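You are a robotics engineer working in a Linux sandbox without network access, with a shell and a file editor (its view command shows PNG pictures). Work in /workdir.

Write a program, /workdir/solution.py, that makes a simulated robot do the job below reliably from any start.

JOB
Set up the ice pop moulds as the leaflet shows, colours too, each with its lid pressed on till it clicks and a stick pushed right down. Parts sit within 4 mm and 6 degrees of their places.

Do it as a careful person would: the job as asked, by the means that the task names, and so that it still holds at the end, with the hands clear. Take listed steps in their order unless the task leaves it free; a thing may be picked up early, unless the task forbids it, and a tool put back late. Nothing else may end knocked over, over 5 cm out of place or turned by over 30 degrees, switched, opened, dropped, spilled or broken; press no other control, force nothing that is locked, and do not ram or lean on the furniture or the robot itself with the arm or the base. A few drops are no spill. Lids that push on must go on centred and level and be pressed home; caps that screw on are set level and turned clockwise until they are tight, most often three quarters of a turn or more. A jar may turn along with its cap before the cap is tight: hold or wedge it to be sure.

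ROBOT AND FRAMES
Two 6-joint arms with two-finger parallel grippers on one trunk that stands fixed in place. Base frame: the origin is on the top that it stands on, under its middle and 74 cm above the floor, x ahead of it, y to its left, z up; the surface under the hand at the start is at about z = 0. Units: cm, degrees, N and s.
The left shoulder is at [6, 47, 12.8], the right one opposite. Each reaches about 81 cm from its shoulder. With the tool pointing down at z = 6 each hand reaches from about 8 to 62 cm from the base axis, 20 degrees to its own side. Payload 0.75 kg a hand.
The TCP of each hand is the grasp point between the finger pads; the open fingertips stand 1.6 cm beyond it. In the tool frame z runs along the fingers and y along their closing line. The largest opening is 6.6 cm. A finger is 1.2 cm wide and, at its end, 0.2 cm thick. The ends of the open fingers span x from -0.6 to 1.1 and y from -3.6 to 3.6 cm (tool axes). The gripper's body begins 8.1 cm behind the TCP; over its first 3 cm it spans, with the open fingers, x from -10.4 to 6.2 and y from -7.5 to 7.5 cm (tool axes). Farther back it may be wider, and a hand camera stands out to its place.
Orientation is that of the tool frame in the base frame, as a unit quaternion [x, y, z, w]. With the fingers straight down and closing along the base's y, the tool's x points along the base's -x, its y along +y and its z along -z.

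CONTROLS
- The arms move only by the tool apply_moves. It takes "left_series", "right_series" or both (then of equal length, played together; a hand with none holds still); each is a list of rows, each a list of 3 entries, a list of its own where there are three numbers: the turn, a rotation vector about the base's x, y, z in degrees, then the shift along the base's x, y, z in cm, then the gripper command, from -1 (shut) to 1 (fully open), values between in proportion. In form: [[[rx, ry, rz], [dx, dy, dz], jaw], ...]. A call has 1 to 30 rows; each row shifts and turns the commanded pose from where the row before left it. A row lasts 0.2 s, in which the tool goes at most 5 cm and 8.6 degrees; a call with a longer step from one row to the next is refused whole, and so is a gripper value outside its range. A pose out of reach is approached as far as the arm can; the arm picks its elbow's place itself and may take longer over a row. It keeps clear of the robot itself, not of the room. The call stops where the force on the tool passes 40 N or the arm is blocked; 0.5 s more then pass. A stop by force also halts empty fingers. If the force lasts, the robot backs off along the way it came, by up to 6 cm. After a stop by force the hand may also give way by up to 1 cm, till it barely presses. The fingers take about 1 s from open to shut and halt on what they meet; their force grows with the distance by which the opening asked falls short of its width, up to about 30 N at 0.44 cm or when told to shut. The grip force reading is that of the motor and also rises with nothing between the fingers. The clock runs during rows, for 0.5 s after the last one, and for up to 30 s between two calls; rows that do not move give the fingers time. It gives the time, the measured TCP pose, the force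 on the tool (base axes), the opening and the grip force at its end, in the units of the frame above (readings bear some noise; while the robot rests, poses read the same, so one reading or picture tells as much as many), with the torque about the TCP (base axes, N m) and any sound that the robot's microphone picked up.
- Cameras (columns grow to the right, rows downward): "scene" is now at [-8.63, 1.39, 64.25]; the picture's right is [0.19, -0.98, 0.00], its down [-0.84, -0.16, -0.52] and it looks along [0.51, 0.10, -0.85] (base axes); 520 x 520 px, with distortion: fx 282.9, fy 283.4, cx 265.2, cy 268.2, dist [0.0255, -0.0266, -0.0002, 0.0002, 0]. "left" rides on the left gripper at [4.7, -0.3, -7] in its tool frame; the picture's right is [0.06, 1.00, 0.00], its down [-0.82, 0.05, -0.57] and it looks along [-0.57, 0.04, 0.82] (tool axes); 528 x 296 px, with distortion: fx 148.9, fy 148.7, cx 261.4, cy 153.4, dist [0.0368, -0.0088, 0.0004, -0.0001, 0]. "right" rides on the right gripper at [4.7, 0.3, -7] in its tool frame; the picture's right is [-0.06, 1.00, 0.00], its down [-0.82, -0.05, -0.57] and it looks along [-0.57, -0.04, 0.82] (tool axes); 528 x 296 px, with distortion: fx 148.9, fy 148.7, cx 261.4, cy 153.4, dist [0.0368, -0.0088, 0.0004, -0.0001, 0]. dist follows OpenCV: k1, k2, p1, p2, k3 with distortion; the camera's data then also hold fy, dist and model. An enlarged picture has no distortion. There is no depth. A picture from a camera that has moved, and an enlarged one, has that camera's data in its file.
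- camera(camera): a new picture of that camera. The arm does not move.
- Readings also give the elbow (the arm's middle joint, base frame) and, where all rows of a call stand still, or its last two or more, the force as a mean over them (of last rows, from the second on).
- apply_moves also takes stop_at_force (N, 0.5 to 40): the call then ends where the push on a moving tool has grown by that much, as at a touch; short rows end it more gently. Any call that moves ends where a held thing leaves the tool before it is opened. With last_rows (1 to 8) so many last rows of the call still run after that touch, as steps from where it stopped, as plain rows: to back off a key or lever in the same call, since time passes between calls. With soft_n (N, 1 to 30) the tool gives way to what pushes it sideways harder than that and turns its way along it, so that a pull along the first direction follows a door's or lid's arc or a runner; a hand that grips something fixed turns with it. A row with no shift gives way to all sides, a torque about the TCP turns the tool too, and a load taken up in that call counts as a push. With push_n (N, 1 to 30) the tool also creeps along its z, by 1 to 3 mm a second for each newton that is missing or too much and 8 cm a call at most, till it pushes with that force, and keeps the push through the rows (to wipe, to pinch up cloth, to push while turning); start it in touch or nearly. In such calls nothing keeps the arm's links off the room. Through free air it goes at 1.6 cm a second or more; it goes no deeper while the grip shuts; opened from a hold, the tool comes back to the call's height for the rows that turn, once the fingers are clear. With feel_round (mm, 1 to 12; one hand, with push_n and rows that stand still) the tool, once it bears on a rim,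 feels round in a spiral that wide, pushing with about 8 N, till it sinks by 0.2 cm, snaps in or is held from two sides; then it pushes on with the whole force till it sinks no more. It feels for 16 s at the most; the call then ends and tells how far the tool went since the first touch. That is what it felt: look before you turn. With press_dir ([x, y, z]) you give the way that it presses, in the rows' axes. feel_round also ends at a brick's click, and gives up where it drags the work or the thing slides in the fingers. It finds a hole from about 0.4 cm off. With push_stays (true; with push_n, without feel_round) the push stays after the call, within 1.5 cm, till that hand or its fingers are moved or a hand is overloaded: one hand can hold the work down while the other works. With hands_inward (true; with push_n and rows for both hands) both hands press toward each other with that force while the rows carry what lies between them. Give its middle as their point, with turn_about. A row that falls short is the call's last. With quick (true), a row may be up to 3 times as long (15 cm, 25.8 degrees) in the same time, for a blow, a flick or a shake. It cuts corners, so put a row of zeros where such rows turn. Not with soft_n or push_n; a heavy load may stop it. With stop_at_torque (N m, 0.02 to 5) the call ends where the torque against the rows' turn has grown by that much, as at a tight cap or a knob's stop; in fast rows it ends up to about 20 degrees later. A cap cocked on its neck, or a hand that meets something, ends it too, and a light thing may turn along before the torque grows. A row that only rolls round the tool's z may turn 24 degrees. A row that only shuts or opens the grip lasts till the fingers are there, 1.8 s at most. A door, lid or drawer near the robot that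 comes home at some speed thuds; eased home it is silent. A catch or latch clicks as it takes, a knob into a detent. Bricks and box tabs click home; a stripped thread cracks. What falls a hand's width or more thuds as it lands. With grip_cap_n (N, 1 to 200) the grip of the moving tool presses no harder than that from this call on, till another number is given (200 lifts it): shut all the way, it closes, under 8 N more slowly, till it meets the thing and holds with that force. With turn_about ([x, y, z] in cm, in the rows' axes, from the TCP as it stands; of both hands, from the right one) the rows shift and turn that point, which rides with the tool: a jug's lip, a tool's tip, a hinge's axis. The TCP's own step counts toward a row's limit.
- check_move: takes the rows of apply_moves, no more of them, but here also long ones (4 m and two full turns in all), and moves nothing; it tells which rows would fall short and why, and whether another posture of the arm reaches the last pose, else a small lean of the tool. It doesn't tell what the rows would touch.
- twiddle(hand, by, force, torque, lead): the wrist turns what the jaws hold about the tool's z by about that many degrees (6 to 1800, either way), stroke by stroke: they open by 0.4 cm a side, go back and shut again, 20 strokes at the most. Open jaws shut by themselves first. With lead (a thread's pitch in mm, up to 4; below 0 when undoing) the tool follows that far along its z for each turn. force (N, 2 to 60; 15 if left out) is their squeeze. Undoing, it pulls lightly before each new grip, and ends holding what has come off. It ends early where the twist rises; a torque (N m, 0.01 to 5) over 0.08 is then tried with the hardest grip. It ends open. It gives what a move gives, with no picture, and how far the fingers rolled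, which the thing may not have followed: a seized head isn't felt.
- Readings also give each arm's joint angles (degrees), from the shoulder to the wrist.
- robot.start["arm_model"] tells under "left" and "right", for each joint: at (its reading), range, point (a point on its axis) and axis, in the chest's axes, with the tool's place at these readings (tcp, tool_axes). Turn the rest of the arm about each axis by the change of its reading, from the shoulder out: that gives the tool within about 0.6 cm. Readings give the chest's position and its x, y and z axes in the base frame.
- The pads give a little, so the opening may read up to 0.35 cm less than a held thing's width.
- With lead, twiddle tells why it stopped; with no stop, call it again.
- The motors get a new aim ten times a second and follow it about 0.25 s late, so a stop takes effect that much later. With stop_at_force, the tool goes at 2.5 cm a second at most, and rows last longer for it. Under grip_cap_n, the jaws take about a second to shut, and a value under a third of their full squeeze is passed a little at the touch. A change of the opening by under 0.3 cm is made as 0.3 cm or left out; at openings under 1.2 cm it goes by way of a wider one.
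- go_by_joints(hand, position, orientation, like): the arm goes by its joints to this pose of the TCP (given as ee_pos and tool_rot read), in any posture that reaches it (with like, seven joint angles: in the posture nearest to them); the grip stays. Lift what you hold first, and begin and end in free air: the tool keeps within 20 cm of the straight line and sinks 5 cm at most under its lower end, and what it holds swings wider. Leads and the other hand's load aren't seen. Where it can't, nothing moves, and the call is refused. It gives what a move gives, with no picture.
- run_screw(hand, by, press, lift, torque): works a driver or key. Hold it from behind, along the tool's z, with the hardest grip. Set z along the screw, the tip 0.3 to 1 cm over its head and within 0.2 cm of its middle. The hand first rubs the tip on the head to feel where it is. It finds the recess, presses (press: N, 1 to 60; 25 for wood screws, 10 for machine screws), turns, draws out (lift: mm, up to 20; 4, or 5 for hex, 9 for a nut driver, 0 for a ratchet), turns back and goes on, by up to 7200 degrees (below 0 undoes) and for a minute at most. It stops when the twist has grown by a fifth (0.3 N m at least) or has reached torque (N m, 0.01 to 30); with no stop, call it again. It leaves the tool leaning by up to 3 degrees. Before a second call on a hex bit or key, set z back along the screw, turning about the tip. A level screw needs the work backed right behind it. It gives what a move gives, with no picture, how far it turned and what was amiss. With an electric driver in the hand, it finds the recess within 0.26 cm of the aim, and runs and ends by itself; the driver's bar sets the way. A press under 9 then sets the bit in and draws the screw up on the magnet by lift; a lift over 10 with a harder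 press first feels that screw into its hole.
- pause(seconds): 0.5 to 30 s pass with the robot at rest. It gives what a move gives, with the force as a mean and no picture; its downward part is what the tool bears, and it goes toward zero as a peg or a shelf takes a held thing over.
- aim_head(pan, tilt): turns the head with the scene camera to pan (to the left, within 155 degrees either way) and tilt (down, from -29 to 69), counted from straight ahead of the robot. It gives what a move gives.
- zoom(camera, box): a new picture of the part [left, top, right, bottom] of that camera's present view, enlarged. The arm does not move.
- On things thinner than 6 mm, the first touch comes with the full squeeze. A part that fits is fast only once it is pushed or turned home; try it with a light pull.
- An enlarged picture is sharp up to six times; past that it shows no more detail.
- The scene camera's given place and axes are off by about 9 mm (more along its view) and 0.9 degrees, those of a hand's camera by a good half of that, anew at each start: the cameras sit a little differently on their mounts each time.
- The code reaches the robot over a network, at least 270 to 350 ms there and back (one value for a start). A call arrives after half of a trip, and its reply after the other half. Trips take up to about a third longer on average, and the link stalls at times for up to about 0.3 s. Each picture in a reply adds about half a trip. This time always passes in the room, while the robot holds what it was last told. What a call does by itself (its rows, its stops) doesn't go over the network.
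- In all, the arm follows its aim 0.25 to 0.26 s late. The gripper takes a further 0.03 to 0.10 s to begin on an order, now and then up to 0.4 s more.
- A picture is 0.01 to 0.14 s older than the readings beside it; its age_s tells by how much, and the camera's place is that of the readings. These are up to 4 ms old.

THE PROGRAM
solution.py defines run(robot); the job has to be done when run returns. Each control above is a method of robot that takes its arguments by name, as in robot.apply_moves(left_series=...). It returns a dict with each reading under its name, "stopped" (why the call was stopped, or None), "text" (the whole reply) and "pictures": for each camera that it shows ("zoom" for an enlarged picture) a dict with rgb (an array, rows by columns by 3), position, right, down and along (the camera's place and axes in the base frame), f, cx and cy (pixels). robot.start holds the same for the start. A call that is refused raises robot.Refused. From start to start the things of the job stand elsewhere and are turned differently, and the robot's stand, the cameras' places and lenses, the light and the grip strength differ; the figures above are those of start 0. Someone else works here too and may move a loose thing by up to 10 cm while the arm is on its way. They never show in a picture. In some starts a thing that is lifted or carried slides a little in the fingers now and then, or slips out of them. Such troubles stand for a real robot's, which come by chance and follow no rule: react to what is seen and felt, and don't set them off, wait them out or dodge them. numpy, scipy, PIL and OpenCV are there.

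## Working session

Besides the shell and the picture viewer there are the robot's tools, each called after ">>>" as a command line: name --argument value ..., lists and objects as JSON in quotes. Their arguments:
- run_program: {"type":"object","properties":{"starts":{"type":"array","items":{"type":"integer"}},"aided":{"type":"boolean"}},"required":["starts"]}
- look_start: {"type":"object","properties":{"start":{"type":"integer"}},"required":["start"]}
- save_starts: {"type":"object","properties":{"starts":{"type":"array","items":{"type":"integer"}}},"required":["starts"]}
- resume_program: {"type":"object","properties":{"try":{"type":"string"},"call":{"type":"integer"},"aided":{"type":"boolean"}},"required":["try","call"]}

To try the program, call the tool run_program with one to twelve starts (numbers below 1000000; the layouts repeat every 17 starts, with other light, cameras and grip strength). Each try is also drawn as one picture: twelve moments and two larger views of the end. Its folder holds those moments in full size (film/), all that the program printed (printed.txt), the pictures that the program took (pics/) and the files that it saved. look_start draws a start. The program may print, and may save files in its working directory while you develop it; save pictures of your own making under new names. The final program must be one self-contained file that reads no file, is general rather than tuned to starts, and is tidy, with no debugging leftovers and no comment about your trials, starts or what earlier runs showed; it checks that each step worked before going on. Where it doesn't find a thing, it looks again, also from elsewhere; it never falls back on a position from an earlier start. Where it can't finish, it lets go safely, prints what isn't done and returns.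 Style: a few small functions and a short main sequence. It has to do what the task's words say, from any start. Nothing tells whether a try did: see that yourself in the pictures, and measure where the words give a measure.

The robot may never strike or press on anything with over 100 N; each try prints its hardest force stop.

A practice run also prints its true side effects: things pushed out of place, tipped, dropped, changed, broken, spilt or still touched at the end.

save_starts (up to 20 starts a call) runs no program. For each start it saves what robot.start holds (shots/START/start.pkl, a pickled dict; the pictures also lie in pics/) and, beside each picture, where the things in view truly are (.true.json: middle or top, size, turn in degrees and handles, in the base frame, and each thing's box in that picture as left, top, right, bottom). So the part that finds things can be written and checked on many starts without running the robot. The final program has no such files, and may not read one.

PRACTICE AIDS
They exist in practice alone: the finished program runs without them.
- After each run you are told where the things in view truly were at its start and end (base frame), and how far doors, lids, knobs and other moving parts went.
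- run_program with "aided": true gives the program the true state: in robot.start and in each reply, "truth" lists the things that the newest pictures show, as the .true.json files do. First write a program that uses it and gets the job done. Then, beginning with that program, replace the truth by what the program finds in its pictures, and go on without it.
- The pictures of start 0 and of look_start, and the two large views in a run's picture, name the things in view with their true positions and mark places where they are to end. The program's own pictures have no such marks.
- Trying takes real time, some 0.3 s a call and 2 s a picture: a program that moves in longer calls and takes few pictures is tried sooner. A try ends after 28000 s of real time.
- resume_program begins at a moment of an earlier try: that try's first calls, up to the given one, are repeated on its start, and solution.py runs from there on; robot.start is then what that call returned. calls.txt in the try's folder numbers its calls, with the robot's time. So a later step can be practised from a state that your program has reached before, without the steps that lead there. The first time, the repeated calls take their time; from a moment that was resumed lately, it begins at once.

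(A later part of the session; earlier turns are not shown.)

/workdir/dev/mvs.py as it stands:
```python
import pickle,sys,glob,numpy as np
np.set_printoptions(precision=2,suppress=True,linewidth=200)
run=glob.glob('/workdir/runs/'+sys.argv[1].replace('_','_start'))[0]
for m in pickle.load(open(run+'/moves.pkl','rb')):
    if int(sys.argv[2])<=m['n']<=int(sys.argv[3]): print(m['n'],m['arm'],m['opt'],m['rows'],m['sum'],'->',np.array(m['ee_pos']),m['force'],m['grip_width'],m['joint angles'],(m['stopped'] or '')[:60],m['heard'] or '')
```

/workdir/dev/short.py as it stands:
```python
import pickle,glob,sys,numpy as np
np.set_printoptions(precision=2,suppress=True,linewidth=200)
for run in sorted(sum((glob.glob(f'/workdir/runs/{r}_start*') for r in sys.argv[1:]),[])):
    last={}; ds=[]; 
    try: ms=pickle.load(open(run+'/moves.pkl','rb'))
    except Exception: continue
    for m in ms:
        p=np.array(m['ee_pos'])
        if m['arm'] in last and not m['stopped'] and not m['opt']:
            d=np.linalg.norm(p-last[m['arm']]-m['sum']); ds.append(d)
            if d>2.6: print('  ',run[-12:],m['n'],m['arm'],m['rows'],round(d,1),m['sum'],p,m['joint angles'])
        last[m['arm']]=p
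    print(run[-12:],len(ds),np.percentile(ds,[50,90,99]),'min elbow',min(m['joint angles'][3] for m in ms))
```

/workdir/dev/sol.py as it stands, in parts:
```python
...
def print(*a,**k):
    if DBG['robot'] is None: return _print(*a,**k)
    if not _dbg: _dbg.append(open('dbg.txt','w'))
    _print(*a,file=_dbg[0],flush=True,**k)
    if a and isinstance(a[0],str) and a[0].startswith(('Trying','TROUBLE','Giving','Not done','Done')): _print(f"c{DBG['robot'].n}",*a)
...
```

```bash
cd /workdir/dev; cat fin.py; python3 fin.py 033; python3 short.py 033 | grep -v "^  .* [23]\.[0-9] \["
```

```text
from rp import *
import glob
def check(run):
    L=pickle.load(open(run+'/log.pkl','rb')); tr=[l for l in L if l['cam']=='scene' and l['box'] is None][-1]['truth']
    if not tr: return 'no truth'
    T=lambda t: shift(*t['centre'])@turn('z',t['yaw']); g=lambda k:[t for t in tr if k in t['name']]
    half=lambda a:(a+90)%180-90
    st=g('stand')[0]; out=[]
    def errs(items,places,z):
        e=[]
        for t in items:
            x=put(inv(T(st)),t['centre']); p=min(places,key=lambda p:norm(x[:2]-p)); e.append([norm(x[:2]-p),t['centre'][2]-z,abs(half(t['yaw']-st['yaw'])),t.get('tilt') or 0])
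        return f"{len(e)} {np.abs(e).max(0).round(2).tolist()}" if e else '0'
    return ' | '.join([errs(g('holder'),[(0,0)],6.2),errs([t for t in tr if t['name'].endswith('pop mould')],SLOTS,4.4),errs(g('lid'),SLOTS,8.5),errs(g('pop stick'),SLOTS,6.9)])
for run in sorted(glob.glob(f'/workdir/runs/{sys.argv[1]}_*')): print(run[-8:],check(run))
start412 1 [0.0, 0.0, 0.0, 0.0] | 6 [0.15, 0.0, 1.0, 2.0] | 3 [0.11, 0.0, 0.0, 0.0] | 5 [0.15, 0.0, 2.0, 2.0]
start413 1 [0.1, 0.0, 0.0, 0.0] | 6 [0.26, 0.0, 1.0, 0.0] | 2 [0.23, 0.0, 0.0, 0.0] | 6 [0.26, 0.0, 1.0, 2.0]
start414 1 [0.1, 0.0, 0.0, 0.0] | 6 [0.25, 0.0, 0.0, 0.0] | 3 [0.2, 0.0, 0.0, 0.0] | 5 [0.2, 0.0, 1.0, 2.0]
start415 1 [0.1, 0.0, 0.0, 0.0] | 6 [0.23, 0.0, 1.0, 0.0] | 2 [0.23, 0.0, 0.0, 0.0] | 6 [0.32, 0.0, 1.0, 2.0]
start416 1 [0.14, 0.0, 0.0, 0.0] | 6 [0.25, 0.0, 1.0, 0.0] | 2 [0.23, 0.0, 1.0, 0.0] | 6 [0.32, 0.0, 2.0, 3.0]
start417 1 [0.1, 0.0, 0.0, 0.0] | 6 [0.27, 0.0, 2.0, 0.0] | 6 [0.27, 0.0, 2.0, 0.0] | 2 [0.17, 0.0, 0.0, 0.0]
start420 1 [0.14, 0.0, 0.0, 0.0] | 6 [0.21, 0.0, 1.0, 0.0] | 2 [0.17, 0.0, 1.0, 0.0] | 6 [0.21, 0.0, 1.0, 2.0]
start421 1 [0.14, 0.0, 0.0, 0.0] | 6 [0.14, 0.0, 1.0, 0.0] | 2 [0.14, 0.0, 0.0, 0.0] | 6 [0.22, 0.0, 1.0, 3.0]
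start423 1 [0.1, 0.0, 0.0, 0.0] | 6 [0.26, 0.0, 0.0, 0.0] | 3 [0.14, 0.0, 0.0, 0.0] | 5 [0.28, 0.0, 0.0, 2.0]
start424 1 [0.1, 0.0, 0.0, 0.0] | 6 [0.23, 0.0, 1.0, 0.0] | 6 [0.23, 0.0, 0.0, 0.0] | 2 [0.13, 0.0, 0.0, 2.0]
start427 1 [0.1, 0.0, 0.0, 0.0] | 6 [0.24, 0.0, 1.0, 0.0] | 2 [0.19, 0.0, 0.0, 0.0] | 6 [0.24, 0.0, 1.0, 2.0]
start431 1 [0.1, 0.0, 0.0, 0.0] | 6 [0.24, 0.0, 0.0, 0.0] | 4 [0.24, 0.0, 0.0, 0.0] | 4 [0.17, 0.0, 1.0, 3.0]
033_start412 356 [0.55 1.43 2.09] min elbow 22.8
033_start413 279 [0.54 1.38 2.01] min elbow 28.7
033_start414 368 [0.54 1.43 2.26] min elbow 24.7
033_start415 259 [0.56 1.5  2.41] min elbow 37.2
033_start416 295 [0.54 1.43 2.18] min elbow 27.4
033_start417 336 [0.56 1.34 2.18] min elbow 25.1
033_start420 275 [0.53 1.45 2.33] min elbow 37.3
033_start421 260 [0.61 1.46 2.36] min elbow 39.0
033_start423 280 [0.56 1.28 2.3 ] min elbow 22.1
033_start424 371 [0.5  1.35 1.94] min elbow 25.3
033_start427 278 [0.56 1.49 2.29] min elbow 32.1
033_start431 339 [0.52 1.55 2.24] min elbow 22.4
```

```bash
cd /workdir/runs; for d in 033_*; do echo "$d carries $(grep -c ^CARRY $d/dbg.txt) over $(grep -c '   over' $d/dbg.txt) round $(grep -c '   round' $d/dbg.txt) FAILED $(grep -c FAILED $d/dbg.txt) made $(grep -c MADE $d/dbg.txt) $(grep ^cpu $d/dbg.txt)"; done; grep -h -B4 -A22 "^Trying" 033_start412/dbg.txt | grep -v "still there" | cut -c1-170
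```

```text
033_start412 carries 20 over 29 round 7 FAILED 10 made 1 cpu 56.995981207999996
033_start413 carries 20 over 21 round 2 FAILED 0 made 0 cpu 37.851173497000005
033_start414 carries 23 over 25 round 1 FAILED 2 made 1 cpu 56.923316492
033_start415 carries 19 over 19 round 0 FAILED 0 made 0 cpu 34.670197417000004
033_start416 carries 19 over 21 round 2 FAILED 0 made 0 cpu 35.382014786999996
033_start417 carries 23 over 22 round 3 FAILED 0 made 2 cpu 62.5936664
033_start420 carries 19 over 22 round 2 FAILED 0 made 0 cpu 35.415482822
033_start421 carries 20 over 21 round 3 FAILED 1 made 1 cpu 48.515357062999996
033_start423 carries 19 over 20 round 0 FAILED 0 made 0 cpu 38.155293060000005
033_start424 carries 19 over 25 round 3 FAILED 2 made 10 cpu 115.443375214
033_start427 carries 19 over 22 round 0 FAILED 0 made 0 cpu 37.398041078
033_start431 carries 24 over 22 round 0 FAILED 1 made 2 cpu 61.763445875
plan white lid left 0.83 1.3 0.64 green mould
   fit#50 c240 lidx1 ok 1.00 n 194 tries 1 [-0.02  0.02  0.09 -0.04  0.02  0.03]
   fit#51 c242 lidx1 ok 1.00 n 252 tries 1 [ 0.02  0.04 -0.01 -0.04 -0.03 -0.06]
   width 2.39 [ 0.3 -4.5  3.1] [ 0.25 -0.09  0.6  -0.09 -0.13  0.33]
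Trying again: the fingers did not get hold of the white lid.
   group blue holder [-0.02 -0.04  0.01  0.07  0.03 -0.05]
   made out white lid 222 0.76 [ 18.2  -12.88   1.08] [ 0.   -0.01  1.  ] 0
   MADE 1 c 276 (array([ 18.2 , -12.87,   1.05]), array([0., 0., 1.]), -34, False, 0) cpu 7.3
   TRUTH mould lid [18.1, -13.5, 1.1] -34.0 0
   stock {'leaflet': 1, 'stand': 1, 'lid': 6, 'rack': 1, 'holder': 1, 'mould': 6, 'stick': 6} missing []
CARRY white lid c 276 t 513.4
plan white lid left 0.72 1.3 0.64 green mould
   fit#52 c279 lidx1 ok 1.00 n 189 tries 1 [ 0.02 -0.05  0.08 -0.02  0.    0.09]
   fit#53 c281 lidx1 ok 1.00 n 252 tries 1 [-0.    0.02  0.01 -0.07 -0.   -0.03]
   width 1.28 [0.4 3.9 1.4] [-0.07  0.09  0.06 -0.22 -0.09 -0.16]
```

```bash
cd /workdir/dev; python3 mvs.py 033_412 241 250; grep -n "FAILED\|round\|over \|CARRY\|feel \|press" ../runs/033_start412/dbg.txt | awk '/CARRY white lid c 276/,/CARRY wood/' | cut -c1-130 | head -120
```

```text
241 left {} 2 [ 0.05  0.15 -2.67] -> [ 17.54 -14.26   6.41] [0.5, -0.6, 1.1] 2.84 [83.7, 51.1, 0.0, 42.4, -14.5, 71.8, 48.5]  
243 left {'stop_at_force': 6} 5 [-0.09  0.06 -2.07] -> [ 17.51 -14.2    4.47] [0.0, -0.2, 0.6] 2.84 [83.7, 51.6, 0.0, 45.2, -14.8, 68.6, 49.4]  
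244 left {} 1 [-0.07  0.03 -0.83] -> [ 17.49 -14.19   3.54] [-0.5, -1.6, 2.1] 2.84 [83.8, 52.1, 0.0, 46.1, -15.0, 67.4, 49.9]  
245 left {'grip_cap_n': 200} 3 [0 0 0] -> [ 17.36 -14.21   3.  ] [0.3, -4.5, 3.1] 2.39 [84.0, 52.1, 0.0, 47.2, -15.4, 66.2, 50.0]  
248 left {} 3 [0 0 0] -> [ 17.36 -13.98   2.95] [-1.0, 3.8, -0.1] 3.8 [84.0, 52.1, 0.0, 47.2, -15.4, 66.8, 50.0]  
249 left {} 20 [ 0.19  1.43 14.55] -> [ 17.3  -13.11  16.08] [0.4, -0.2, -0.7] 3.8 [83.9, 50.9, 0.0, 24.2, -13.9, 90.1, 43.4]  
250 left {} 1 [-0.27  0.18  0.1 ] -> [ 17.31 -12.95  16.41] [1.4, -5.6, 0.1] 3.8 [83.9, 50.4, 0.0, 24.4, -14.1, 90.4, 43.1]  
165:CARRY white lid c 276 t 513.4
174:   over [ 0.02  0.06  0.92  0.11 -0.02  0.16]
175:   feel [0.02 0.01 0.44 0.13 0.08 0.04] [ 0.9 -1.1  0. ]
176:   feel [ 0.07 -0.    0.28  0.15  0.08 -0.08] [ 0.  -0.9  3.5]
177:   press 8 [ 0.05 -0.08  0.12  0.16  0.19 -0.2 ] [ 0.9 -0.4  8.7] 
178:   press 14 [ 0.03 -0.08  0.1   0.61  0.44 -0.13] [ 1.2  1.3 14.3] 
180:   press 20 [-0.04 -0.09 -0.01  1.18  0.67 -0.06] [ 0.1  4.2 20. ] snap
184:CARRY white lid c 303 t 580.8
193:   over [ 0.09  0.01  0.99  0.05  0.22 -0.16]
195:   feel [-0.18  0.33  0.71  0.56  0.08  0.08] [-1.  -1.4  1.7]
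197:   feel [-0.04  0.03  0.83 -0.06 -0.31  0.29] [-1.8 -5.6 -1.3]
198:   round [-0.17  1.31  0.32  1.53  0.16  0.32] [1.1 6.1 7.7]
199:   press 8 [-0.17  1.3   0.31  1.53  0.16  0.32] [0.2 4.3 7.7] 
200:   press 14 [-0.18  1.3   0.3   2.03  0.04  0.32] [ 0.   5.4 15.2] 
201:   press 20 [-0.16  1.43  0.25  2.95 -0.12  0.32] [ 0.4  3.2 19.2] 
202:   press 25 [-0.13  1.63  0.14  3.93 -0.19  0.41] [-0.1  1.8 23.7] 
203:   press 30 [-0.13  1.73  0.07  4.51 -0.22  0.49] [-1.1 -1.4 30.2] 
204:   press 30 [-0.1   1.78  0.03  4.69 -0.37  0.48] [-1.2 -2.2 31.1] 
209:   over [-0.08  0.01  1.22  0.05  0.13 -0.3 ]
211:   feel [-0.13 -0.08  1.27  0.05  0.13 -0.29] [-2.  -6.3 -0.8]
213:   feel [-0.17  0.01  1.14  0.14  0.05  0.03] [-0.6 -3.9 -1. ]
214:   round [-0.05  0.56  0.4   2.34  0.01  0.8 ] [ 0.2  6.3 11.8]
215:   press 8 [0.02 0.38 0.42 1.93 0.05 0.64] [-1.5 -2.   6.5] 
216:   press 14 [ 0.04  0.53  0.38  2.68 -0.12  0.64] [-2.   1.6 14.4] 
217:   press 20 [ 0.11  0.75  0.34  3.51 -0.21  0.65] [-0.1  2.8 19.9] 
219:   press 25 [ 0.08  0.82  0.23  4.42 -0.37  0.66] [-1.1  1.2 26.1] snap
223:CARRY white lid c 353 t 712.1
232:   over [-0.09 -0.08  1.27 -0.14 -0.33 -0.08]
234:   feel [-0.07  0.31  0.66  0.65  0.05  0.2 ] [ 0.  -1.4  1.1]
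236:   feel [-0.08  0.24  0.77  0.65  0.06  0.04] [-2.3 -6.5 -2.1]
237:   round [-0.32  1.25  0.24  2.14 -0.13 -0.45] [ 1.4  5.1 13.7]
238:   press 8 [-0.34  1.24  0.25  2.14 -0.13 -0.45] [1.  0.1 9.6] 
239:   press 14 [-0.34  1.31  0.21  2.55 -0.18 -0.45] [ 2.1  2.8 14.7] 
240:   press 20 [-0.33  1.42  0.17  3.21 -0.28 -0.37] [ 1.  -2.2 20.2] 
241:   press 25 [-0.36  1.53  0.08  4.02 -0.21 -0.35] [ 1.1 -3.9 25.8] 
242:   press 30 [-0.33  1.66  0.02  4.53 -0.33 -0.35] [-0.1 -5.4 31.3] 
243:   press 30 [-0.33  1.7  -0.02  4.85 -0.3  -0.35] [ 0.4 -5.4 30.7] 
248:   over [ 0.1   0.08  0.97 -0.22 -0.04 -0.17]
249:   feel [ 0.07  0.18  0.93  0.85 -0.19 -0.07] [1.6 6.1 9.3]
251:   feel [ 0.09  0.05  0.93  0.85 -0.19 -0.06] [-0.6 -4.3 -0.9]
252:   round [ 0.06  0.91  0.76  2.97 -0.88 -1.21] [ 1.9  2.3 14.4]
253:   press 8 [ 0.05  0.89  0.76  2.81 -0.89 -1.05] [ 3.5  0.6 10.6] 
258:   over [-0.06  0.01  1.01  0.03  0.02  0.17]
260:   feel [ 0.06  0.02  1.16  0.43  0.15 -0.06] [-0.3 -7.6 -1.6]
262:   feel [ 0.07  0.08  0.95  0.43  0.15 -0.06] [-0.3 -2.   0.8]
263:   round [ 0.    0.86  0.74  2.08 -0.75 -1.39] [ 2.2 -3.1  7.1]
264:   press 8 [-0.    0.87  0.73  2.08 -0.75 -1.39] [ 1.7 -3.4 10.4] 
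269:   over [-0.03  0.09  1.07  0.18 -0.04  0.02]
271:   feel [-0.05  0.12  0.93  0.75 -0.07  0.27] [1.6 7.  5.2]
273:   feel [-0.01 -0.11  1.24  0.27 -0.12  0.18] [-2.2 -7.7 -1.4]
275:   round [-0.1   0.71  0.28  0.98 -0.53 -1.29] [-0.2 -2.8  0.2]
276:   press 8 [-0.09  0.88  0.23  1.8  -0.62 -1.28] [0.2 3.4 9.2] 
277:   press 14 [-0.08  0.91  0.2   2.47 -0.72 -1.35] [ 0.5  0.4 13.9] 
279:   press 20 [-0.04  1.12 -0.    3.7  -0.84 -1.26] [ 0.3 -1.1 18.8] snap
283:CARRY white lid c 419 t 888.9
292:   over [0.02 0.04 1.24 0.22 0.39 0.41]
293:   feel [ 0.05 -0.23  0.31  0.01  0.14  0.31] [-0.1 -0.1  1.5]
294:   press 8 [ 0.05 -0.36  0.09 -0.55 -0.03  0.21] [ 0.3  0.5 10. ] 
295:   press 14 [ 0.03 -0.38  0.06 -1.15  0.14  0.11] [ 0.   0.4 14.7] 
297:   press 20 [ 0.02 -0.34 -0.04 -1.39  0.35  0.11] [-2.4 -4.8 19.4] snap
301:CARRY white lid c 440 t 929.0
310:   over [0.06 0.01 1.15 0.04 0.06 0.32]
312:   feel [-0.04 -0.02  0.4   0.26  0.2  -0.13] [-0.7 -0.7  2.9]
314:   feel [-0.04 -0.07  0.42  0.15  0.07 -0.02] [0.2 3.3 2.8]
315:   round [ 0.21  0.03  0.33 -1.99  0.8   0.  ] [ 1.7 -4.9  9.7]
316:   press 8 [ 0.21  0.01  0.34 -1.87  0.81  0.  ] [ 1.7 -3.8  8.2] 
317:   press 14 [ 0.22 -0.19  0.31 -2.45  0.87  0.01] [ 2.2 -2.8 16.1] 
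319:   press 20 [ 0.16 -0.28  0.18 -2.59  1.09  0.01] [ 3.  -3.  21.9] snap
323:CARRY white lid c 469 t 1001.3
332:   over [ 0.04  0.05  0.91  0.31 -0.31  0.18]
334:   feel [-0.    0.12  0.25  0.03 -0.08 -0.37] [-0.1 -1.9  0.7]
335:   press 8 [ 0.   -0.16  0.18 -0.89  0.06 -0.09] [ 0.9  1.3 10.3] 
336:   press 14 [-0.   -0.27  0.14 -1.36  0.13 -0.06] [ 0.1  0.4 15. ] 
338:   press 20 [ 0.01 -0.22  0.04 -1.71  0.22 -0.04] [-0.6 -4.3 20.4] snap
342:CARRY wood stick c 493 t 1054.4
```

```bash
cd /workdir/runs; grep -n "MADE\|made out\|FAILED\|CARRY\|stock" 033_start424/dbg.txt | cut -c1-150 | head -60
```

```text
48:   made out white lid 0 0.04 [ -5.85 -47.19  -5.75] [ 0.06 -0.1   0.99] 0
49:   MADE 1 c 86 None cpu 5.2
51:   made out white lid 0 0.0 [ -7.4  -47.93  -3.87] [ 0.01 -0.04 -1.  ] 0
52:   MADE 2 c 92 None cpu 6.2
54:   made out white lid 0 0.0 [14.7  77.36  2.  ] [ 0.23 -0.97 -0.04] 0
55:   MADE 3 c 104 None cpu 8.5
57:   made out white lid 0 0.03 [ -2.74 -48.4    1.36] [-0.26 -0.01  0.97] 0
58:   MADE 4 c 115 None cpu 5.7
60:   made out white lid 12 0.28 [ -9.32 -22.81   5.3 ] [-0.97 -0.01 -0.24] 0
61:   MADE 5 c 129 None cpu 7.4
63:   made out white lid 0 0.03 [28.93 78.35  1.62] [0.54 0.83 0.16] 0
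64:   MADE 6 c 142 None cpu 7.6
66:   made out white lid 0 0.05 [26.62 79.04  2.33] [ 0.57  0.82 -0.02] 0
67:   MADE 7 c 148 None cpu 7.1
69:   made out white lid 3 0.19 [-11.83  20.06   5.61] [-0.99 -0.01 -0.14] 0
70:   MADE 8 c 162 None cpu 7.1
72:   made out white lid 7 0.29 [72.56 -2.68  1.32] [ 0.26  0.94 -0.21] 0
73:   MADE 9 c 171 None cpu 7.9
75:   made out white lid 207 0.74 [ 13.82 -59.82   0.95] [-0.02  0.02  1.  ] 0
76:   MADE 10 c 183 (array([ 13.84, -59.85,   1.05]), array([0., 0., 1.]), -177, False, 0) cpu 8.7
81:CARRY blue holder c 187 t 503.3
95:CARRY green mould c 213 t 566.4
111:CARRY yellow mould c 240 t 624.9
127:CARRY pink mould c 265 t 670.7
143:CARRY yellow mould c 289 t 715.2
159:CARRY pink mould c 314 t 763.2
175:CARRY green mould c 340 t 820.5
191:CARRY white lid c 369 t 879.1
211:CARRY white lid c 396 t 936.5
228:CARRY white lid c 420 t 983.2
282:CARRY white lid c 483 t 1148.9
300:CARRY white lid c 506 t 1197.9
318:CARRY white lid c 528 t 1241.2
337:CARRY wood stick c 553 t 1292.1
376:CARRY wood stick c 598 t 1368.2
443:CARRY wood stick c 667 t 1474.5
468:CARRY wood stick c 700 t 1539.2
493:CARRY wood stick c 730 t 1596.8
518:CARRY wood stick c 757 t 1646.5
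525:   fit#202 c769 lidx1 FAILED 0.55 n 79 tries 11 [0. 0. 0. 0. 0. 0.]
529:   fit#206 c772 lidx1 FAILED 0.48 n 56 tries 11 [ 0.  0.  0. -0. -0. -0.]
```

```bash
cd /workdir/dev; cat > lids.py <<'E'
import sys,glob,re,numpy as np
np.set_printoptions(precision=2,suppress=True,linewidth=220)
vec=lambda s:[np.array(x.split(),float) for x in re.findall(r'\[([^\]]*)\]',s)]
n=0; first=0
for f in sorted(glob.glob(f'/workdir/runs/{sys.argv[1]}_*/dbg.txt')):
    lid=False; A=[]
    for l in open(f):
        if l.startswith('CARRY'): lid='lid' in l; c=l.split()[4]; k=0
        if not lid: continue
        w=l.split()
        if l.startswith('plan'): arm=w[3]
        if w[0]=='over': k+=1; A.append(dict(c=c,k=k,arm=arm,ev=[('over',vec(l)[0],None)],snap=0))
        if w[0] in('feel','round','press'):
            A[-1]['ev'].append((w[0],*vec(l)[:2]))
            if 'snap' in l: A[-1]['snap']=w[1]
    for a in A:
        n+=a['k']==1; first+=a['k']==1 and bool(a['snap'])
        if any(e[0]=='round' for e in a['ev']) or not a['snap'] or len(sys.argv)>2:
            print(f[-11:-8],a['c'],a['k'],a['arm'][0],' '.join(f"{e[0][0]}{e[1][:3]}"+(f"F{e[2].round()}" if e[0]=='feel' else '') for e in a['ev'] if e[0]!='press'),'SNAP '+a['snap'] if a['snap'] else 'no')
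print(n,first)
E
python3 lids.py 033
```

```text
412 303 1 r o[0.09 0.01 0.99] f[-0.18  0.33  0.71]F[-1. -1.  2.] f[-0.04  0.03  0.83]F[-2. -6. -1.] r[-0.17  1.31  0.32] no
412 303 2 r o[-0.08  0.01  1.22] f[-0.13 -0.08  1.27]F[-2. -6. -1.] f[-0.17  0.01  1.14]F[-1. -4. -1.] r[-0.05  0.56  0.4 ] SNAP 25
412 353 1 r o[-0.09 -0.08  1.27] f[-0.07  0.31  0.66]F[ 0. -1.  1.] f[-0.08  0.24  0.77]F[-2. -6. -2.] r[-0.32  1.25  0.24] no
412 353 2 r o[0.1  0.08 0.97] f[0.07 0.18 0.93]F[2. 6. 9.] f[0.09 0.05 0.93]F[-1. -4. -1.] r[0.06 0.91 0.76] no
412 353 3 r o[-0.06  0.01  1.01] f[0.06 0.02 1.16]F[-0. -8. -2.] f[0.07 0.08 0.95]F[-0. -2.  1.] r[0.   0.86 0.74] no
412 353 4 r o[-0.03  0.09  1.07] f[-0.05  0.12  0.93]F[2. 7. 5.] f[-0.01 -0.11  1.24]F[-2. -8. -1.] r[-0.1   0.71  0.28] SNAP 20
412 440 1 r o[0.06 0.01 1.15] f[-0.04 -0.02  0.4 ]F[-1. -1.  3.] f[-0.04 -0.07  0.42]F[0. 3. 3.] r[0.21 0.03 0.33] SNAP 20
413 259 1 r o[-0.06  0.01  1.28] f[-0.03 -0.1   1.1 ]F[-2. -7. -1.] f[ 0.05 -0.12  1.26]F[-4. -7. -1.] r[-0.1   0.22  0.27] SNAP 20
413 354 1 r o[-0.07  0.07  0.97] f[-0.04  0.07  0.66]F[-0. -1. -1.] f[ 0.13 -0.04  0.51]F[2. 2. 2.] r[ 0.14 -0.11  0.08] SNAP 8
414 323 1 l o[0.08 0.   1.14] f[-0.12 -0.31  0.54]F[1. 1. 4.] f[-0.09 -0.1   0.57]F[-2.  1.  2.] r[ 0.04 -0.9   0.22] no
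416 291 1 r o[-0.01  0.08  1.28] f[-0.01 -0.14  0.52]F[ 0. -2.  1.] f[-0.01 -0.16  0.54]F[1. 2. 2.] r[-0.17 -1.38  0.12] no
416 291 2 r o[-0.06  0.07  1.13] f[0.03 0.08 0.94]F[-2. -2.  0.] f[0.03 0.08 0.95]F[-0. -3. -1.] r[-0.16  0.48  0.54] no
417 280 1 l o[-0.06  0.04  1.14] f[-0.04 -0.29  0.56]F[ 0. -1.  3.] f[-0.04 -0.3   0.55]F[0. 1. 4.] r[-0.29  0.51  0.1 ] SNAP 14
417 379 1 r o[-0.02  0.01  1.14] f[-0.05  0.06  0.37]F[1. 2. 3.] f[-0.02  0.07  0.37]F[2. 6. 3.] r[0.15 0.4  0.24] SNAP 20
417 403 1 r o[ 0.09 -0.06  1.01] f[ 0.16 -0.02  0.88]F[-0. -3.  0.] f[0.34 0.05 0.86]F[1. 1. 4.] r[ 0.38 -0.12  0.69] no
420 256 1 r o[-0.06 -0.    1.21] f[-0.02 -0.21  0.62]F[-0.  1.  1.] f[ 0.19 -0.25  0.64]F[-1. -4. -1.] r[-0.24  0.03  0.13] SNAP 20
420 324 1 r o[ 0.01 -0.05  1.06] f[-0.22  0.17  0.66]F[1. 0. 4.] f[-0.17  0.15  0.65]F[-2. -2.  1.] r[-1.04  0.37  0.44] no
421 371 1 r o[-0.01  0.03  0.96] f[-0.42 -0.01  0.64]F[-0.  1.  3.] f[-0.54  0.04  0.66]F[1. 1. 2.] r[-0.98  0.19  0.48] no
421 371 2 r o[-0.03  0.07  1.07] f[-0.37  0.12  0.7 ]F[-0.  2.  1.] f[-0.4   0.03  0.63]F[1. 3. 4.] r[-0.57  0.11  0.57] no
421 371 3 r o[0.02 0.07 1.11] f[-0.22 -0.    0.9 ]F[-0.  1.  2.] f[-0.1   0.31  0.63]F[-0.  1.  1.] r[-0.24  0.15  0.08] SNAP 8
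424 420 1 r o[0.03 0.04 0.73] f[0.11 0.34 0.53]F[-1.  2.  3.] f[0.08 0.19 0.64]F[-1. -4. -2.] r[0.03 1.29 0.17] no
424 420 2 r o[-0.01 -0.11  1.54] f[-0.02  0.39  0.98]F[0. 1. 2.] f[0.04 0.38 0.99]F[-0. -0.  2.] r[0.06 1.5  0.26] no
424 420 3 r o[-0.05  0.08  1.46] f[ 0.02 -0.3   0.96]F[-1. -5. -2.] f[-0.02 -0.07  0.93]F[-1. -2.  0.] r[-0.37  0.4   0.16] SNAP 25
72 64
```

```bash
cd /workdir/dev; python3 lids.py 033 all | grep -v " r\[" | cut -c1-150 | head -70; sed -n '/def rows/,/return rows/p' ../src/e_arm.py >/dev/null
```

```text
412 276 1 l o[0.02 0.06 0.92] f[0.02 0.01 0.44]F[ 1. -1.  0.] f[ 0.07 -0.    0.28]F[ 0. -1.  4.] SNAP 20
412 419 1 r o[0.02 0.04 1.24] f[ 0.05 -0.23  0.31]F[-0. -0.  2.] SNAP 20
412 469 1 r o[0.04 0.05 0.91] f[-0.    0.12  0.25]F[-0. -2.  1.] SNAP 20
413 237 1 l o[-0.04  0.02  1.2 ] f[-0.03 -0.01  0.13]F[ 0. -2.  5.] SNAP 20
413 287 1 r o[ 0.03 -0.    0.16] SNAP 14
413 310 1 r o[-0.08 -0.09  0.92] f[0.12 0.02 0.19]F[0. 0. 2.] SNAP 20
413 331 1 r o[0.04 0.05 0.52] f[-0.14 -0.01  0.19]F[4. 6. 0.] SNAP 20
414 276 1 l o[0.07 0.1  1.11] f[ 0.05 -0.05  0.16]F[ 0. -0.  4.] SNAP 20
414 301 1 l o[0.1  0.05 1.05] f[0.05 0.01 0.23]F[-1.  2.  6.] SNAP 20
414 323 2 l o[ 0.01 -0.02  1.19] f[0.08 0.08 0.59]F[ 1.  1. -1.] f[-0.01 -0.02  0.33]F[-0.  1.  1.] SNAP 20
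414 385 1 l o[-0.01  0.05  0.85] f[0.05 0.1  0.32]F[ 2. -2.  4.] SNAP 20
414 409 1 r o[-0.03 -0.06  0.19] SNAP 25
414 434 1 r o[-0.01  0.01  0.76] f[-0.16  0.    0.32]F[1. 6. 5.] SNAP 20
415 232 1 r o[-0.04 -0.09  0.78] f[-0.04  0.02  0.37]F[2. 5. 1.] f[-0.02  0.    0.18]F[-0.  2.  4.] SNAP 20
415 256 1 r o[-0.04 -0.05  1.01] f[-0.02  0.03  0.14]F[1. 0. 3.] SNAP 20
415 280 1 r o[ 0.04 -0.03  1.13] f[-0.12 -0.1   0.38]F[0. 0. 1.] f[-0.03  0.08  0.08]F[-0.  0.  3.] SNAP 14
415 303 1 r o[0.04 0.05 0.84] f[ 0.   -0.1   0.41]F[1. 1. 2.] f[-0.05 -0.01  0.1 ]F[0. 1. 3.] SNAP 14
415 326 1 r o[-0.05  0.07  1.11] f[0.04 0.07 0.02]F[0. 1. 4.] SNAP 14
415 348 1 r o[-0.   -0.04  1.06] f[-0.03 -0.07  0.13]F[-0.  1.  5.] SNAP 20
416 237 1 r o[-0.01 -0.01  0.82] f[0.05 0.05 0.32]F[1. 6. 2.] SNAP 25
416 266 1 r o[0.13 0.12 1.36] f[-0.    0.09  0.39]F[1. 2. 0.] f[-0.22  0.02  0.32]F[-2. -4. -1.] SNAP 14
416 291 3 r o[ 0.06 -0.1   0.75] f[-0.04 -0.13  0.45]F[2. 6. 1.] f[ 0.02 -0.06  0.12]F[ 0. -1.  2.] SNAP 30
416 348 1 r o[0.05 0.09 0.9 ] f[ 0.02 -0.06  0.17]F[2. 6. 2.] SNAP 20
416 372 1 r o[-0.02  0.05  0.94] f[-0.    0.13  0.16]F[1. 1. 2.] SNAP 20
416 396 1 r o[ 0.01 -0.01  1.03] f[ 0.07 -0.02  0.14]F[1. 2. 4.] SNAP 14
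417 303 1 l o[0.   0.03 1.24] f[-0.04  0.    0.23]F[0. 0. 4.] SNAP 20
417 326 1 r o[-0.02 -0.04  0.54] f[-0.12 -0.21  0.42]F[-1. -5. -1.] f[0.12 0.09 0.29]F[2. 7. 3.] SNAP 20
417 354 1 r o[-0.06 -0.04  0.47] f[ 0.1  -0.04  0.12]F[0. 3. 1.] SNAP 20
417 403 2 r o[-0.1  -0.17  0.73] f[-0.01  0.03  0.7 ]F[1. 3. 1.] f[0.04 0.08 0.29]F[0. 2. 1.] SNAP 20
420 232 1 r o[-0.05 -0.05  1.09] f[-0.02 -0.05  0.32]F[2. 6. 1.] SNAP 20
420 280 1 r o[ 0.01 -0.02  1.11] f[-0.    0.05  0.25]F[0. 0. 2.] SNAP 14
420 302 1 r o[ 0.01 -0.02  1.03] f[-0.02 -0.03  0.16]F[0. 0. 5.] SNAP 20
420 324 2 r o[0.09 0.02 0.86] f[-0.08  0.    0.5 ]F[-0.  0.  1.] f[-0.14  0.06  0.26]F[ 0. -1.  4.] SNAP 20
420 366 1 r o[0.05 0.02 0.95] f[-0.05 -0.    0.19]F[-0. -0.  3.] SNAP 25
421 228 1 l o[0.05 0.01 1.06] f[-0.03  0.08  0.2 ]F[1. 1. 4.] SNAP 20
421 277 1 r o[-0.1  -0.04  0.81] f[0.04 0.07 0.12]F[1. 8. 1.] SNAP 25
421 301 1 r o[-0.01 -0.04  0.63] f[-0.06  0.08  0.19]F[2. 5. 4.] SNAP 20
421 323 1 r o[0.09 0.05 1.04] f[ 0.01 -0.08  0.17]F[0. 0. 2.] SNAP 25
421 348 1 r o[-0.02  0.05  0.88] f[ 0.07 -0.08  0.45]F[-0.  0.  2.] f[ 0.02 -0.04  0.11]F[-1.  2.  1.] SNAP 20
423 227 1 l o[ 0.09 -0.01  1.09] f[ 0.02 -0.03  0.18]F[-0. -1.  3.] SNAP 14
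423 251 1 l o[-0.02  0.    1.12] f[-0.14 -0.02  0.18]F[0. 1. 0.] SNAP 20
423 273 1 l o[ 0.01 -0.05  1.14] f[-0.02  0.09  0.31]F[-1. -1.  2.] SNAP 20
423 299 1 r o[-0.01  0.09  0.89] f[ 0.01 -0.08  0.13]F[3. 6. 2.] SNAP 20
423 324 1 r o[-0.07 -0.03  0.71] f[0.09 0.05 0.12]F[3. 7. 0.] SNAP 20
423 346 1 r o[ 0.03 -0.09  0.99] f[-0.08 -0.13  0.33]F[-0.  7.  2.] SNAP 20
424 369 1 r o[-0.05  0.    0.96] f[0.15 0.03 0.37]F[1. 3. 0.] f[ 0.12 -0.05  0.25]F[1. 3. 1.] SNAP 25
424 396 1 r o[-0.    0.03  0.89] f[-0.07 -0.2   0.34]F[1. 2. 1.] SNAP 14
424 483 1 r o[0.03 0.11 1.17] f[-0.06  0.06  0.17]F[ 0. -0.  4.] SNAP 20
424 506 1 r o[-0.   -0.03  1.09] f[ 0.1  -0.06  0.17]F[0. 1. 1.] SNAP 20
424 528 1 r o[ 0.04 -0.04  0.87] f[-0.17  0.05  0.21]F[-1. -1.  1.] SNAP 25
427 236 1 l o[ 0.04 -0.01  1.07] f[-0.15 -0.13  0.2 ]F[ 0. -1.  6.] SNAP 14
427 257 1 l o[-0.07  0.    1.12] f[ 0.06 -0.03  0.17]F[ 1. -2.  2.] SNAP 20
427 279 1 r o[0.06 0.03 1.29] f[ 0.12 -0.11  0.41]F[-0.  2.  2.] f[0.1  0.03 0.21]F[2. 4. 1.] SNAP 20
427 306 1 r o[0.04 0.03 0.5 ] f[0.   0.04 0.16]F[1. 6. 1.] SNAP 20
427 328 1 r o[0.01 0.06 0.68] f[0.03 0.02 0.2 ]F[1. 6. 3.] SNAP 25
427 351 1 r o[0.01 0.04 0.89] f[0.08 0.02 0.17]F[-0.  2.  2.] SNAP 14
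431 268 1 l o[ 0.07 -0.05  1.12] f[-0.07 -0.08  0.21]F[-1.  0.  5.] SNAP 20
431 290 1 l o[-0.04  0.09  0.9 ] f[-0.07 -0.06  0.29]F[-1.  0.  5.] SNAP 14
431 339 1 l o[-0.   -0.01  1.01] f[ 0.09 -0.05  0.4 ]F[-0.  1.  0.] f[ 0.05 -0.03  0.34]F[-2.  1.  4.] SNAP 20
431 384 1 l o[-0.    0.02  1.08] f[-0.    0.08  0.23]F[0. 0. 4.] SNAP 14
431 406 1 r o[ 0.13 -0.02  1.05] f[ 0.15 -0.03  0.18]F[2. 6. 3.] SNAP 20
431 430 1 r o[ 0.09 -0.06  0.93] f[-0.03 -0.01  0.28]F[2. 8. 1.] SNAP 25
72 64
```

```bash
cd /workdir/dev; cat > ent.py <<'E'
import sys,glob,re,numpy as np
np.set_printoptions(precision=2,suppress=True,linewidth=220)
vec=lambda s:[np.array(x.split(),float) for x in re.findall(r'\[([^\]]*)\]',s)]
kind=sys.argv[1]; n=first=0; OK=[]
for f in sorted(sum((glob.glob(f'/workdir/runs/{r}_*/dbg.txt') for r in sys.argv[2:]),[])):
    on=False; A=[]
    for l in open(f):
        if l.startswith('CARRY'): on=l.split()[2]==kind; c=l.split()[4]; k=0
        if not on: continue
        w=l.split()
        if l.startswith('plan'): arm=w[3]
        if w[0]=='over': k+=1; A.append(dict(c=c,k=k,arm=arm,o=vec(l)[0],d=[],ok=0))
        if w[0]=='down': A[-1]['d'].append(vec(l))
        if w[0]=='home': A[-1]['ok']=1
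    for i,a in enumerate(A):
        n+=a['k']==1; first+=a['k']==1 and a['ok']
        if a['ok'] and a['d']: OK.append(a['d'][0][0][:3])
        if a['d'] and (not a['ok'] or a['k']>1): print(f[-20:-8],a['c'],a['k'],a['arm'][0],a['o'][:3],a['d'][0][0][:3],a['d'][0][1].round(),'in' if a['ok'] else 'no')
print(n,first,np.std(OK,0))
E
python3 ent.py stick 030 033; python3 ent.py mould 030 033
```

```text
030_start400 664 1 r [-0.14 -0.38  9.09] [ 0.01 -0.48  8.43] [-1. -2. -1.] no
030_start400 664 2 r [-0.05 -0.39  8.86] [-0.05 -0.32  7.06] [2. 3. 2.] in
030_start402 471 1 r [-0.04  0.06  8.78] [-0.07  0.11  8.91] [-2. -5. -2.] no
030_start402 471 2 r [ 0.1  -0.03  8.83] [-0.01 -0.1   7.16] [2. 6. 1.] in
030_start403 542 1 r [0.   0.13 8.94] [0.   0.1  8.32] [-0.  0. -0.] no
030_start403 542 2 r [ 0.   -0.02  9.13] [ 0.   -0.09  8.76] [-1. -5. -2.] no
030_start403 542 3 r [0.07 0.17 8.87] [-0.08  0.1   6.36] [2. 5. 2.] in
030_start406 526 1 r [-0.02 -0.23  8.96] [-0.05 -0.26  8.64] [-1. -5. -2.] no
030_start406 526 2 r [ 0.05 -0.05  8.68] [0.15 0.   8.38] [-1. -4. -2.] no
030_start406 526 3 r [ 0.08 -0.03  7.87] [ 0.03 -0.04  6.82] [2. 8. 1.] in
030_start407 553 1 r [-0.09 -0.06  8.58] [-0.06 -0.13  7.88] [-1. -4. -3.] no
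030_start407 553 2 r [-0.11 -0.2   8.73] [ 0.07 -0.09  6.75] [3. 7. 1.] in
030_start410 494 1 r [0.1  0.04 8.42] [0.06 0.15 7.58] [-0. -4. -1.] no
030_start410 494 2 r [0.1  0.07 8.83] [0.14 0.08 6.93] [1. 7. 1.] in
030_start410 655 2 r [-0.16 -0.03  8.71] [-0.02 -0.07  8.18] [-1. -1. -1.] no
030_start410 655 3 r [ 0.02 -0.04  8.5 ] [-0.05 -0.04  6.7 ] [0. 8. 1.] in
030_start410 655 4 r [-0.02  0.05  8.97] [ 0.09 -0.    8.7 ] [-0.  2.  2.] no
030_start410 655 5 r [0.07 0.1  8.65] [-0.05  0.19  8.81] [-0. -7. -2.] no
030_start410 655 6 r [ 0.   -0.06  8.93] [-0.07 -0.06  6.83] [1. 7. 2.] in
030_start411 427 1 r [ 0.04 -0.    8.72] [0.   0.07 7.87] [-1. -3. -1.] no
030_start411 427 2 r [ 0.07 -0.09  8.85] [ 0.19 -0.09  7.05] [ 0. -1. -1.] in
033_start412 493 1 r [ 0.13 -0.11  8.55] [ 0.   -0.14  8.2 ] [ 0.  1. -1.] no
033_start412 493 2 r [ 0.22 -0.12  8.79] [ 0.02 -0.38  6.64] [3. 7. 2.] in
033_start412 542 1 r [ 0.12 -0.38  9.23] [ 0.06 -0.28  8.39] [1. 3. 0.] no
033_start412 542 2 r [ 0.01 -0.07  8.54] [-0.05 -0.06  7.04] [3. 7. 2.] in
033_start412 587 1 r [0.07 0.07 8.22] [0.19 0.18 7.34] [2. 4. 1.] no
033_start412 587 2 r [0.07 0.03 8.81] [0.17 0.14 7.5 ] [0. 2. 3.] in
033_start412 587 3 r [-0.05  0.09  8.91] [-0.06 -0.15  8.35] [-0. -3. -0.] no
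033_start412 587 4 r [ 0.12 -0.    8.92] [ 0.3  -0.08  6.99] [-0. -1.  2.] in
033_start412 733 1 r [-0.14  0.04  8.71] [-0.11  0.04  7.87] [-1. -0. -1.] no
033_start412 733 2 r [0.04 0.04 8.75] [ 0.17 -0.11  7.  ] [1. 7. 1.] in
033_start413 378 1 r [ 0.04 -0.08  9.14] [ 0.16 -0.04  8.38] [-1. -2. -2.] no
033_start413 378 2 r [0.05 0.05 8.94] [ 0.03 -0.13  6.76] [3. 6. 1.] in
033_start414 497 1 l [0.04 0.4  8.78] [0.09 0.43 8.21] [-2.  1.  0.] no
033_start414 497 2 l [0.06 0.31 8.78] [0.01 0.03 7.07] [0. 1. 1.] in
033_start414 542 1 r [-0.14  0.25  8.77] [-0.02  0.46  8.33] [-2. -4. -2.] no
033_start414 542 2 r [0.02 0.08 8.98] [0.06 0.17 6.88] [0. 3. 1.] in
033_start420 451 1 r [-0.09 -0.05  8.54] [-0.18  0.07  7.93] [ 0.  0. -0.] no
033_start420 451 2 r [-0.01 -0.    8.94] [0.02 0.   8.12] [1. 4. 0.] no
033_start420 451 3 r [-0.02  0.11  8.59] [-0.09  0.01  7.05] [3. 6. 2.] in
033_start423 474 1 r [-0.06 -0.1   9.07] [-0.11 -0.09  8.48] [-1. -2. -2.] no
033_start423 474 2 r [ 0.02 -0.09  8.81] [-0.05 -0.08  7.08] [4. 6. 0.] in
033_start424 553 1 r [-0.06  0.    8.89] [-0.07 -0.05  8.6 ] [-1. -6. -1.] no
033_start424 553 2 r [ 0.08 -0.07  8.85] [-0.06 -0.11  6.85] [2. 7. 2.] in
033_start424 598 1 r [ 0.14 -0.11  9.02] [ 0.07 -0.13  8.84] [-1. -5. -2.] no
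033_start424 598 2 r [ 0.21 -0.2   9.01] [-0.03 -0.13  8.5 ] [-0.  2. -1.] no
033_start424 598 3 r [-0.05 -0.03  8.88] [-0.05 -0.03  8.27] [-1. -3. -2.] no
033_start424 598 4 r [-0.08  0.01  8.84] [ 0.02 -0.05  6.96] [2. 7. 2.] in
033_start427 371 1 r [ 0.1  -0.19  9.03] [-0.1   0.08  8.25] [-2. -5. -2.] no
033_start427 371 2 r [ 0.08 -0.01  9.41] [0.26 0.02 9.09] [1. 4. 2.] no
033_start427 371 3 r [0.07 0.07 8.74] [ 0.04 -0.03  6.94] [3. 9. 2.] in
033_start427 490 1 r [0.1  0.06 8.79] [ 0.14 -0.    8.05] [-0.  2.  1.] no
033_start427 490 2 r [-0.02 -0.08  8.96] [ 0.07 -0.    6.87] [0. 9. 1.] in
155 135 [0.09 0.12 0.24]
030_start400 88 1 l [-0.05  0.08  4.7 ] [-0.1  -0.2   4.15] [ 1.  1. -0.] no
030_start400 88 2 l [-0.01  0.06  4.84] [ 0.04 -0.05  3.69] [1. 0. 1.] in
030_start402 188 1 l [0.04 0.03 4.96] [0.09 0.09 3.78] [-1. -0. -1.] no
030_start402 188 2 l [0.03 0.04 5.3 ] [ 0.12 -0.12  4.58] [ 2. -7.  0.] no
030_start402 188 3 l [-0.04  0.08  4.66] [-0.03  0.01  4.01] [ 1. -2.  0.] no
030_start402 188 4 l [-0.06  0.03  5.29] [-0.02  0.06  4.55] [ 0.  1. -1.] no
030_start402 188 5 l [0.13 0.   5.2 ] [-0.05 -0.01  2.5 ] [ 0. -2. -1.] in
030_start403 178 2 l [0.   0.07 4.89] [-0.14  0.08  3.32] [-0. -1.  3.] in
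030_start403 178 3 l [-0.02  0.04  5.15] [ 0.08 -0.13  3.02] [0. 0. 2.] in
030_start403 178 4 l [ 0.01 -0.03  5.05] [0.1  0.07 3.14] [0. 0. 2.] in
030_start403 178 5 l [ 0.03 -0.01  5.04] [0.05 0.08 3.17] [-1. -0.  1.] in
030_start403 178 6 l [-0.01  0.01  5.2 ] [-0.01  0.02  3.08] [1. 0. 1.] in
030_start404 167 1 l [ 0.05 -0.    4.52] [-0.14  0.03  4.38] [ 1. -1. -0.] no
030_start404 167 2 l [0.04 0.06 5.21] [-0.16 -0.31  3.74] [-0. -0.  2.] in
030_start404 202 1 l [-0.01 -0.02  5.09] [0.07 0.   4.55] [ 1. -0.  1.] no
030_start404 202 2 l [-0.07 -0.02  5.09] [ 0.09 -0.11  3.01] [-0.  0.  1.] in
030_start407 286 1 l [0.04 0.08 5.08] [-0.09  0.28  4.51] [ 0.  0. -0.] no
030_start407 286 2 l [0.1  0.   5.02] [-0.05 -0.06  3.1 ] [-0.  0.  2.] in
030_start408 212 1 l [-0.01  0.01  4.94] [0.07 0.08 4.52] [ 0. -0.  1.] no
030_start408 212 2 l [ 0.09 -0.09  4.96] [-0.03  0.05  3.18] [-0. -0.  1.] in
030_start410 157 1 l [0.03 0.06 4.87] [-0.23 -0.06  4.51] [ 0. -1.  1.] no
030_start410 157 2 l [-0.01  0.1   5.09] [-0.06  0.03  3.13] [ 0. -1.  0.] in
033_start417 126 1 l [ 0.09 -0.07  5.11] [ 0.07 -0.06  4.12] [ 0. -1.  2.] no
033_start417 126 2 l [-0.1  -0.01  4.93] [ 0.06 -0.01  3.19] [ 0. -1.  2.] in
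145 137 [0.07 0.08 0.21]
```

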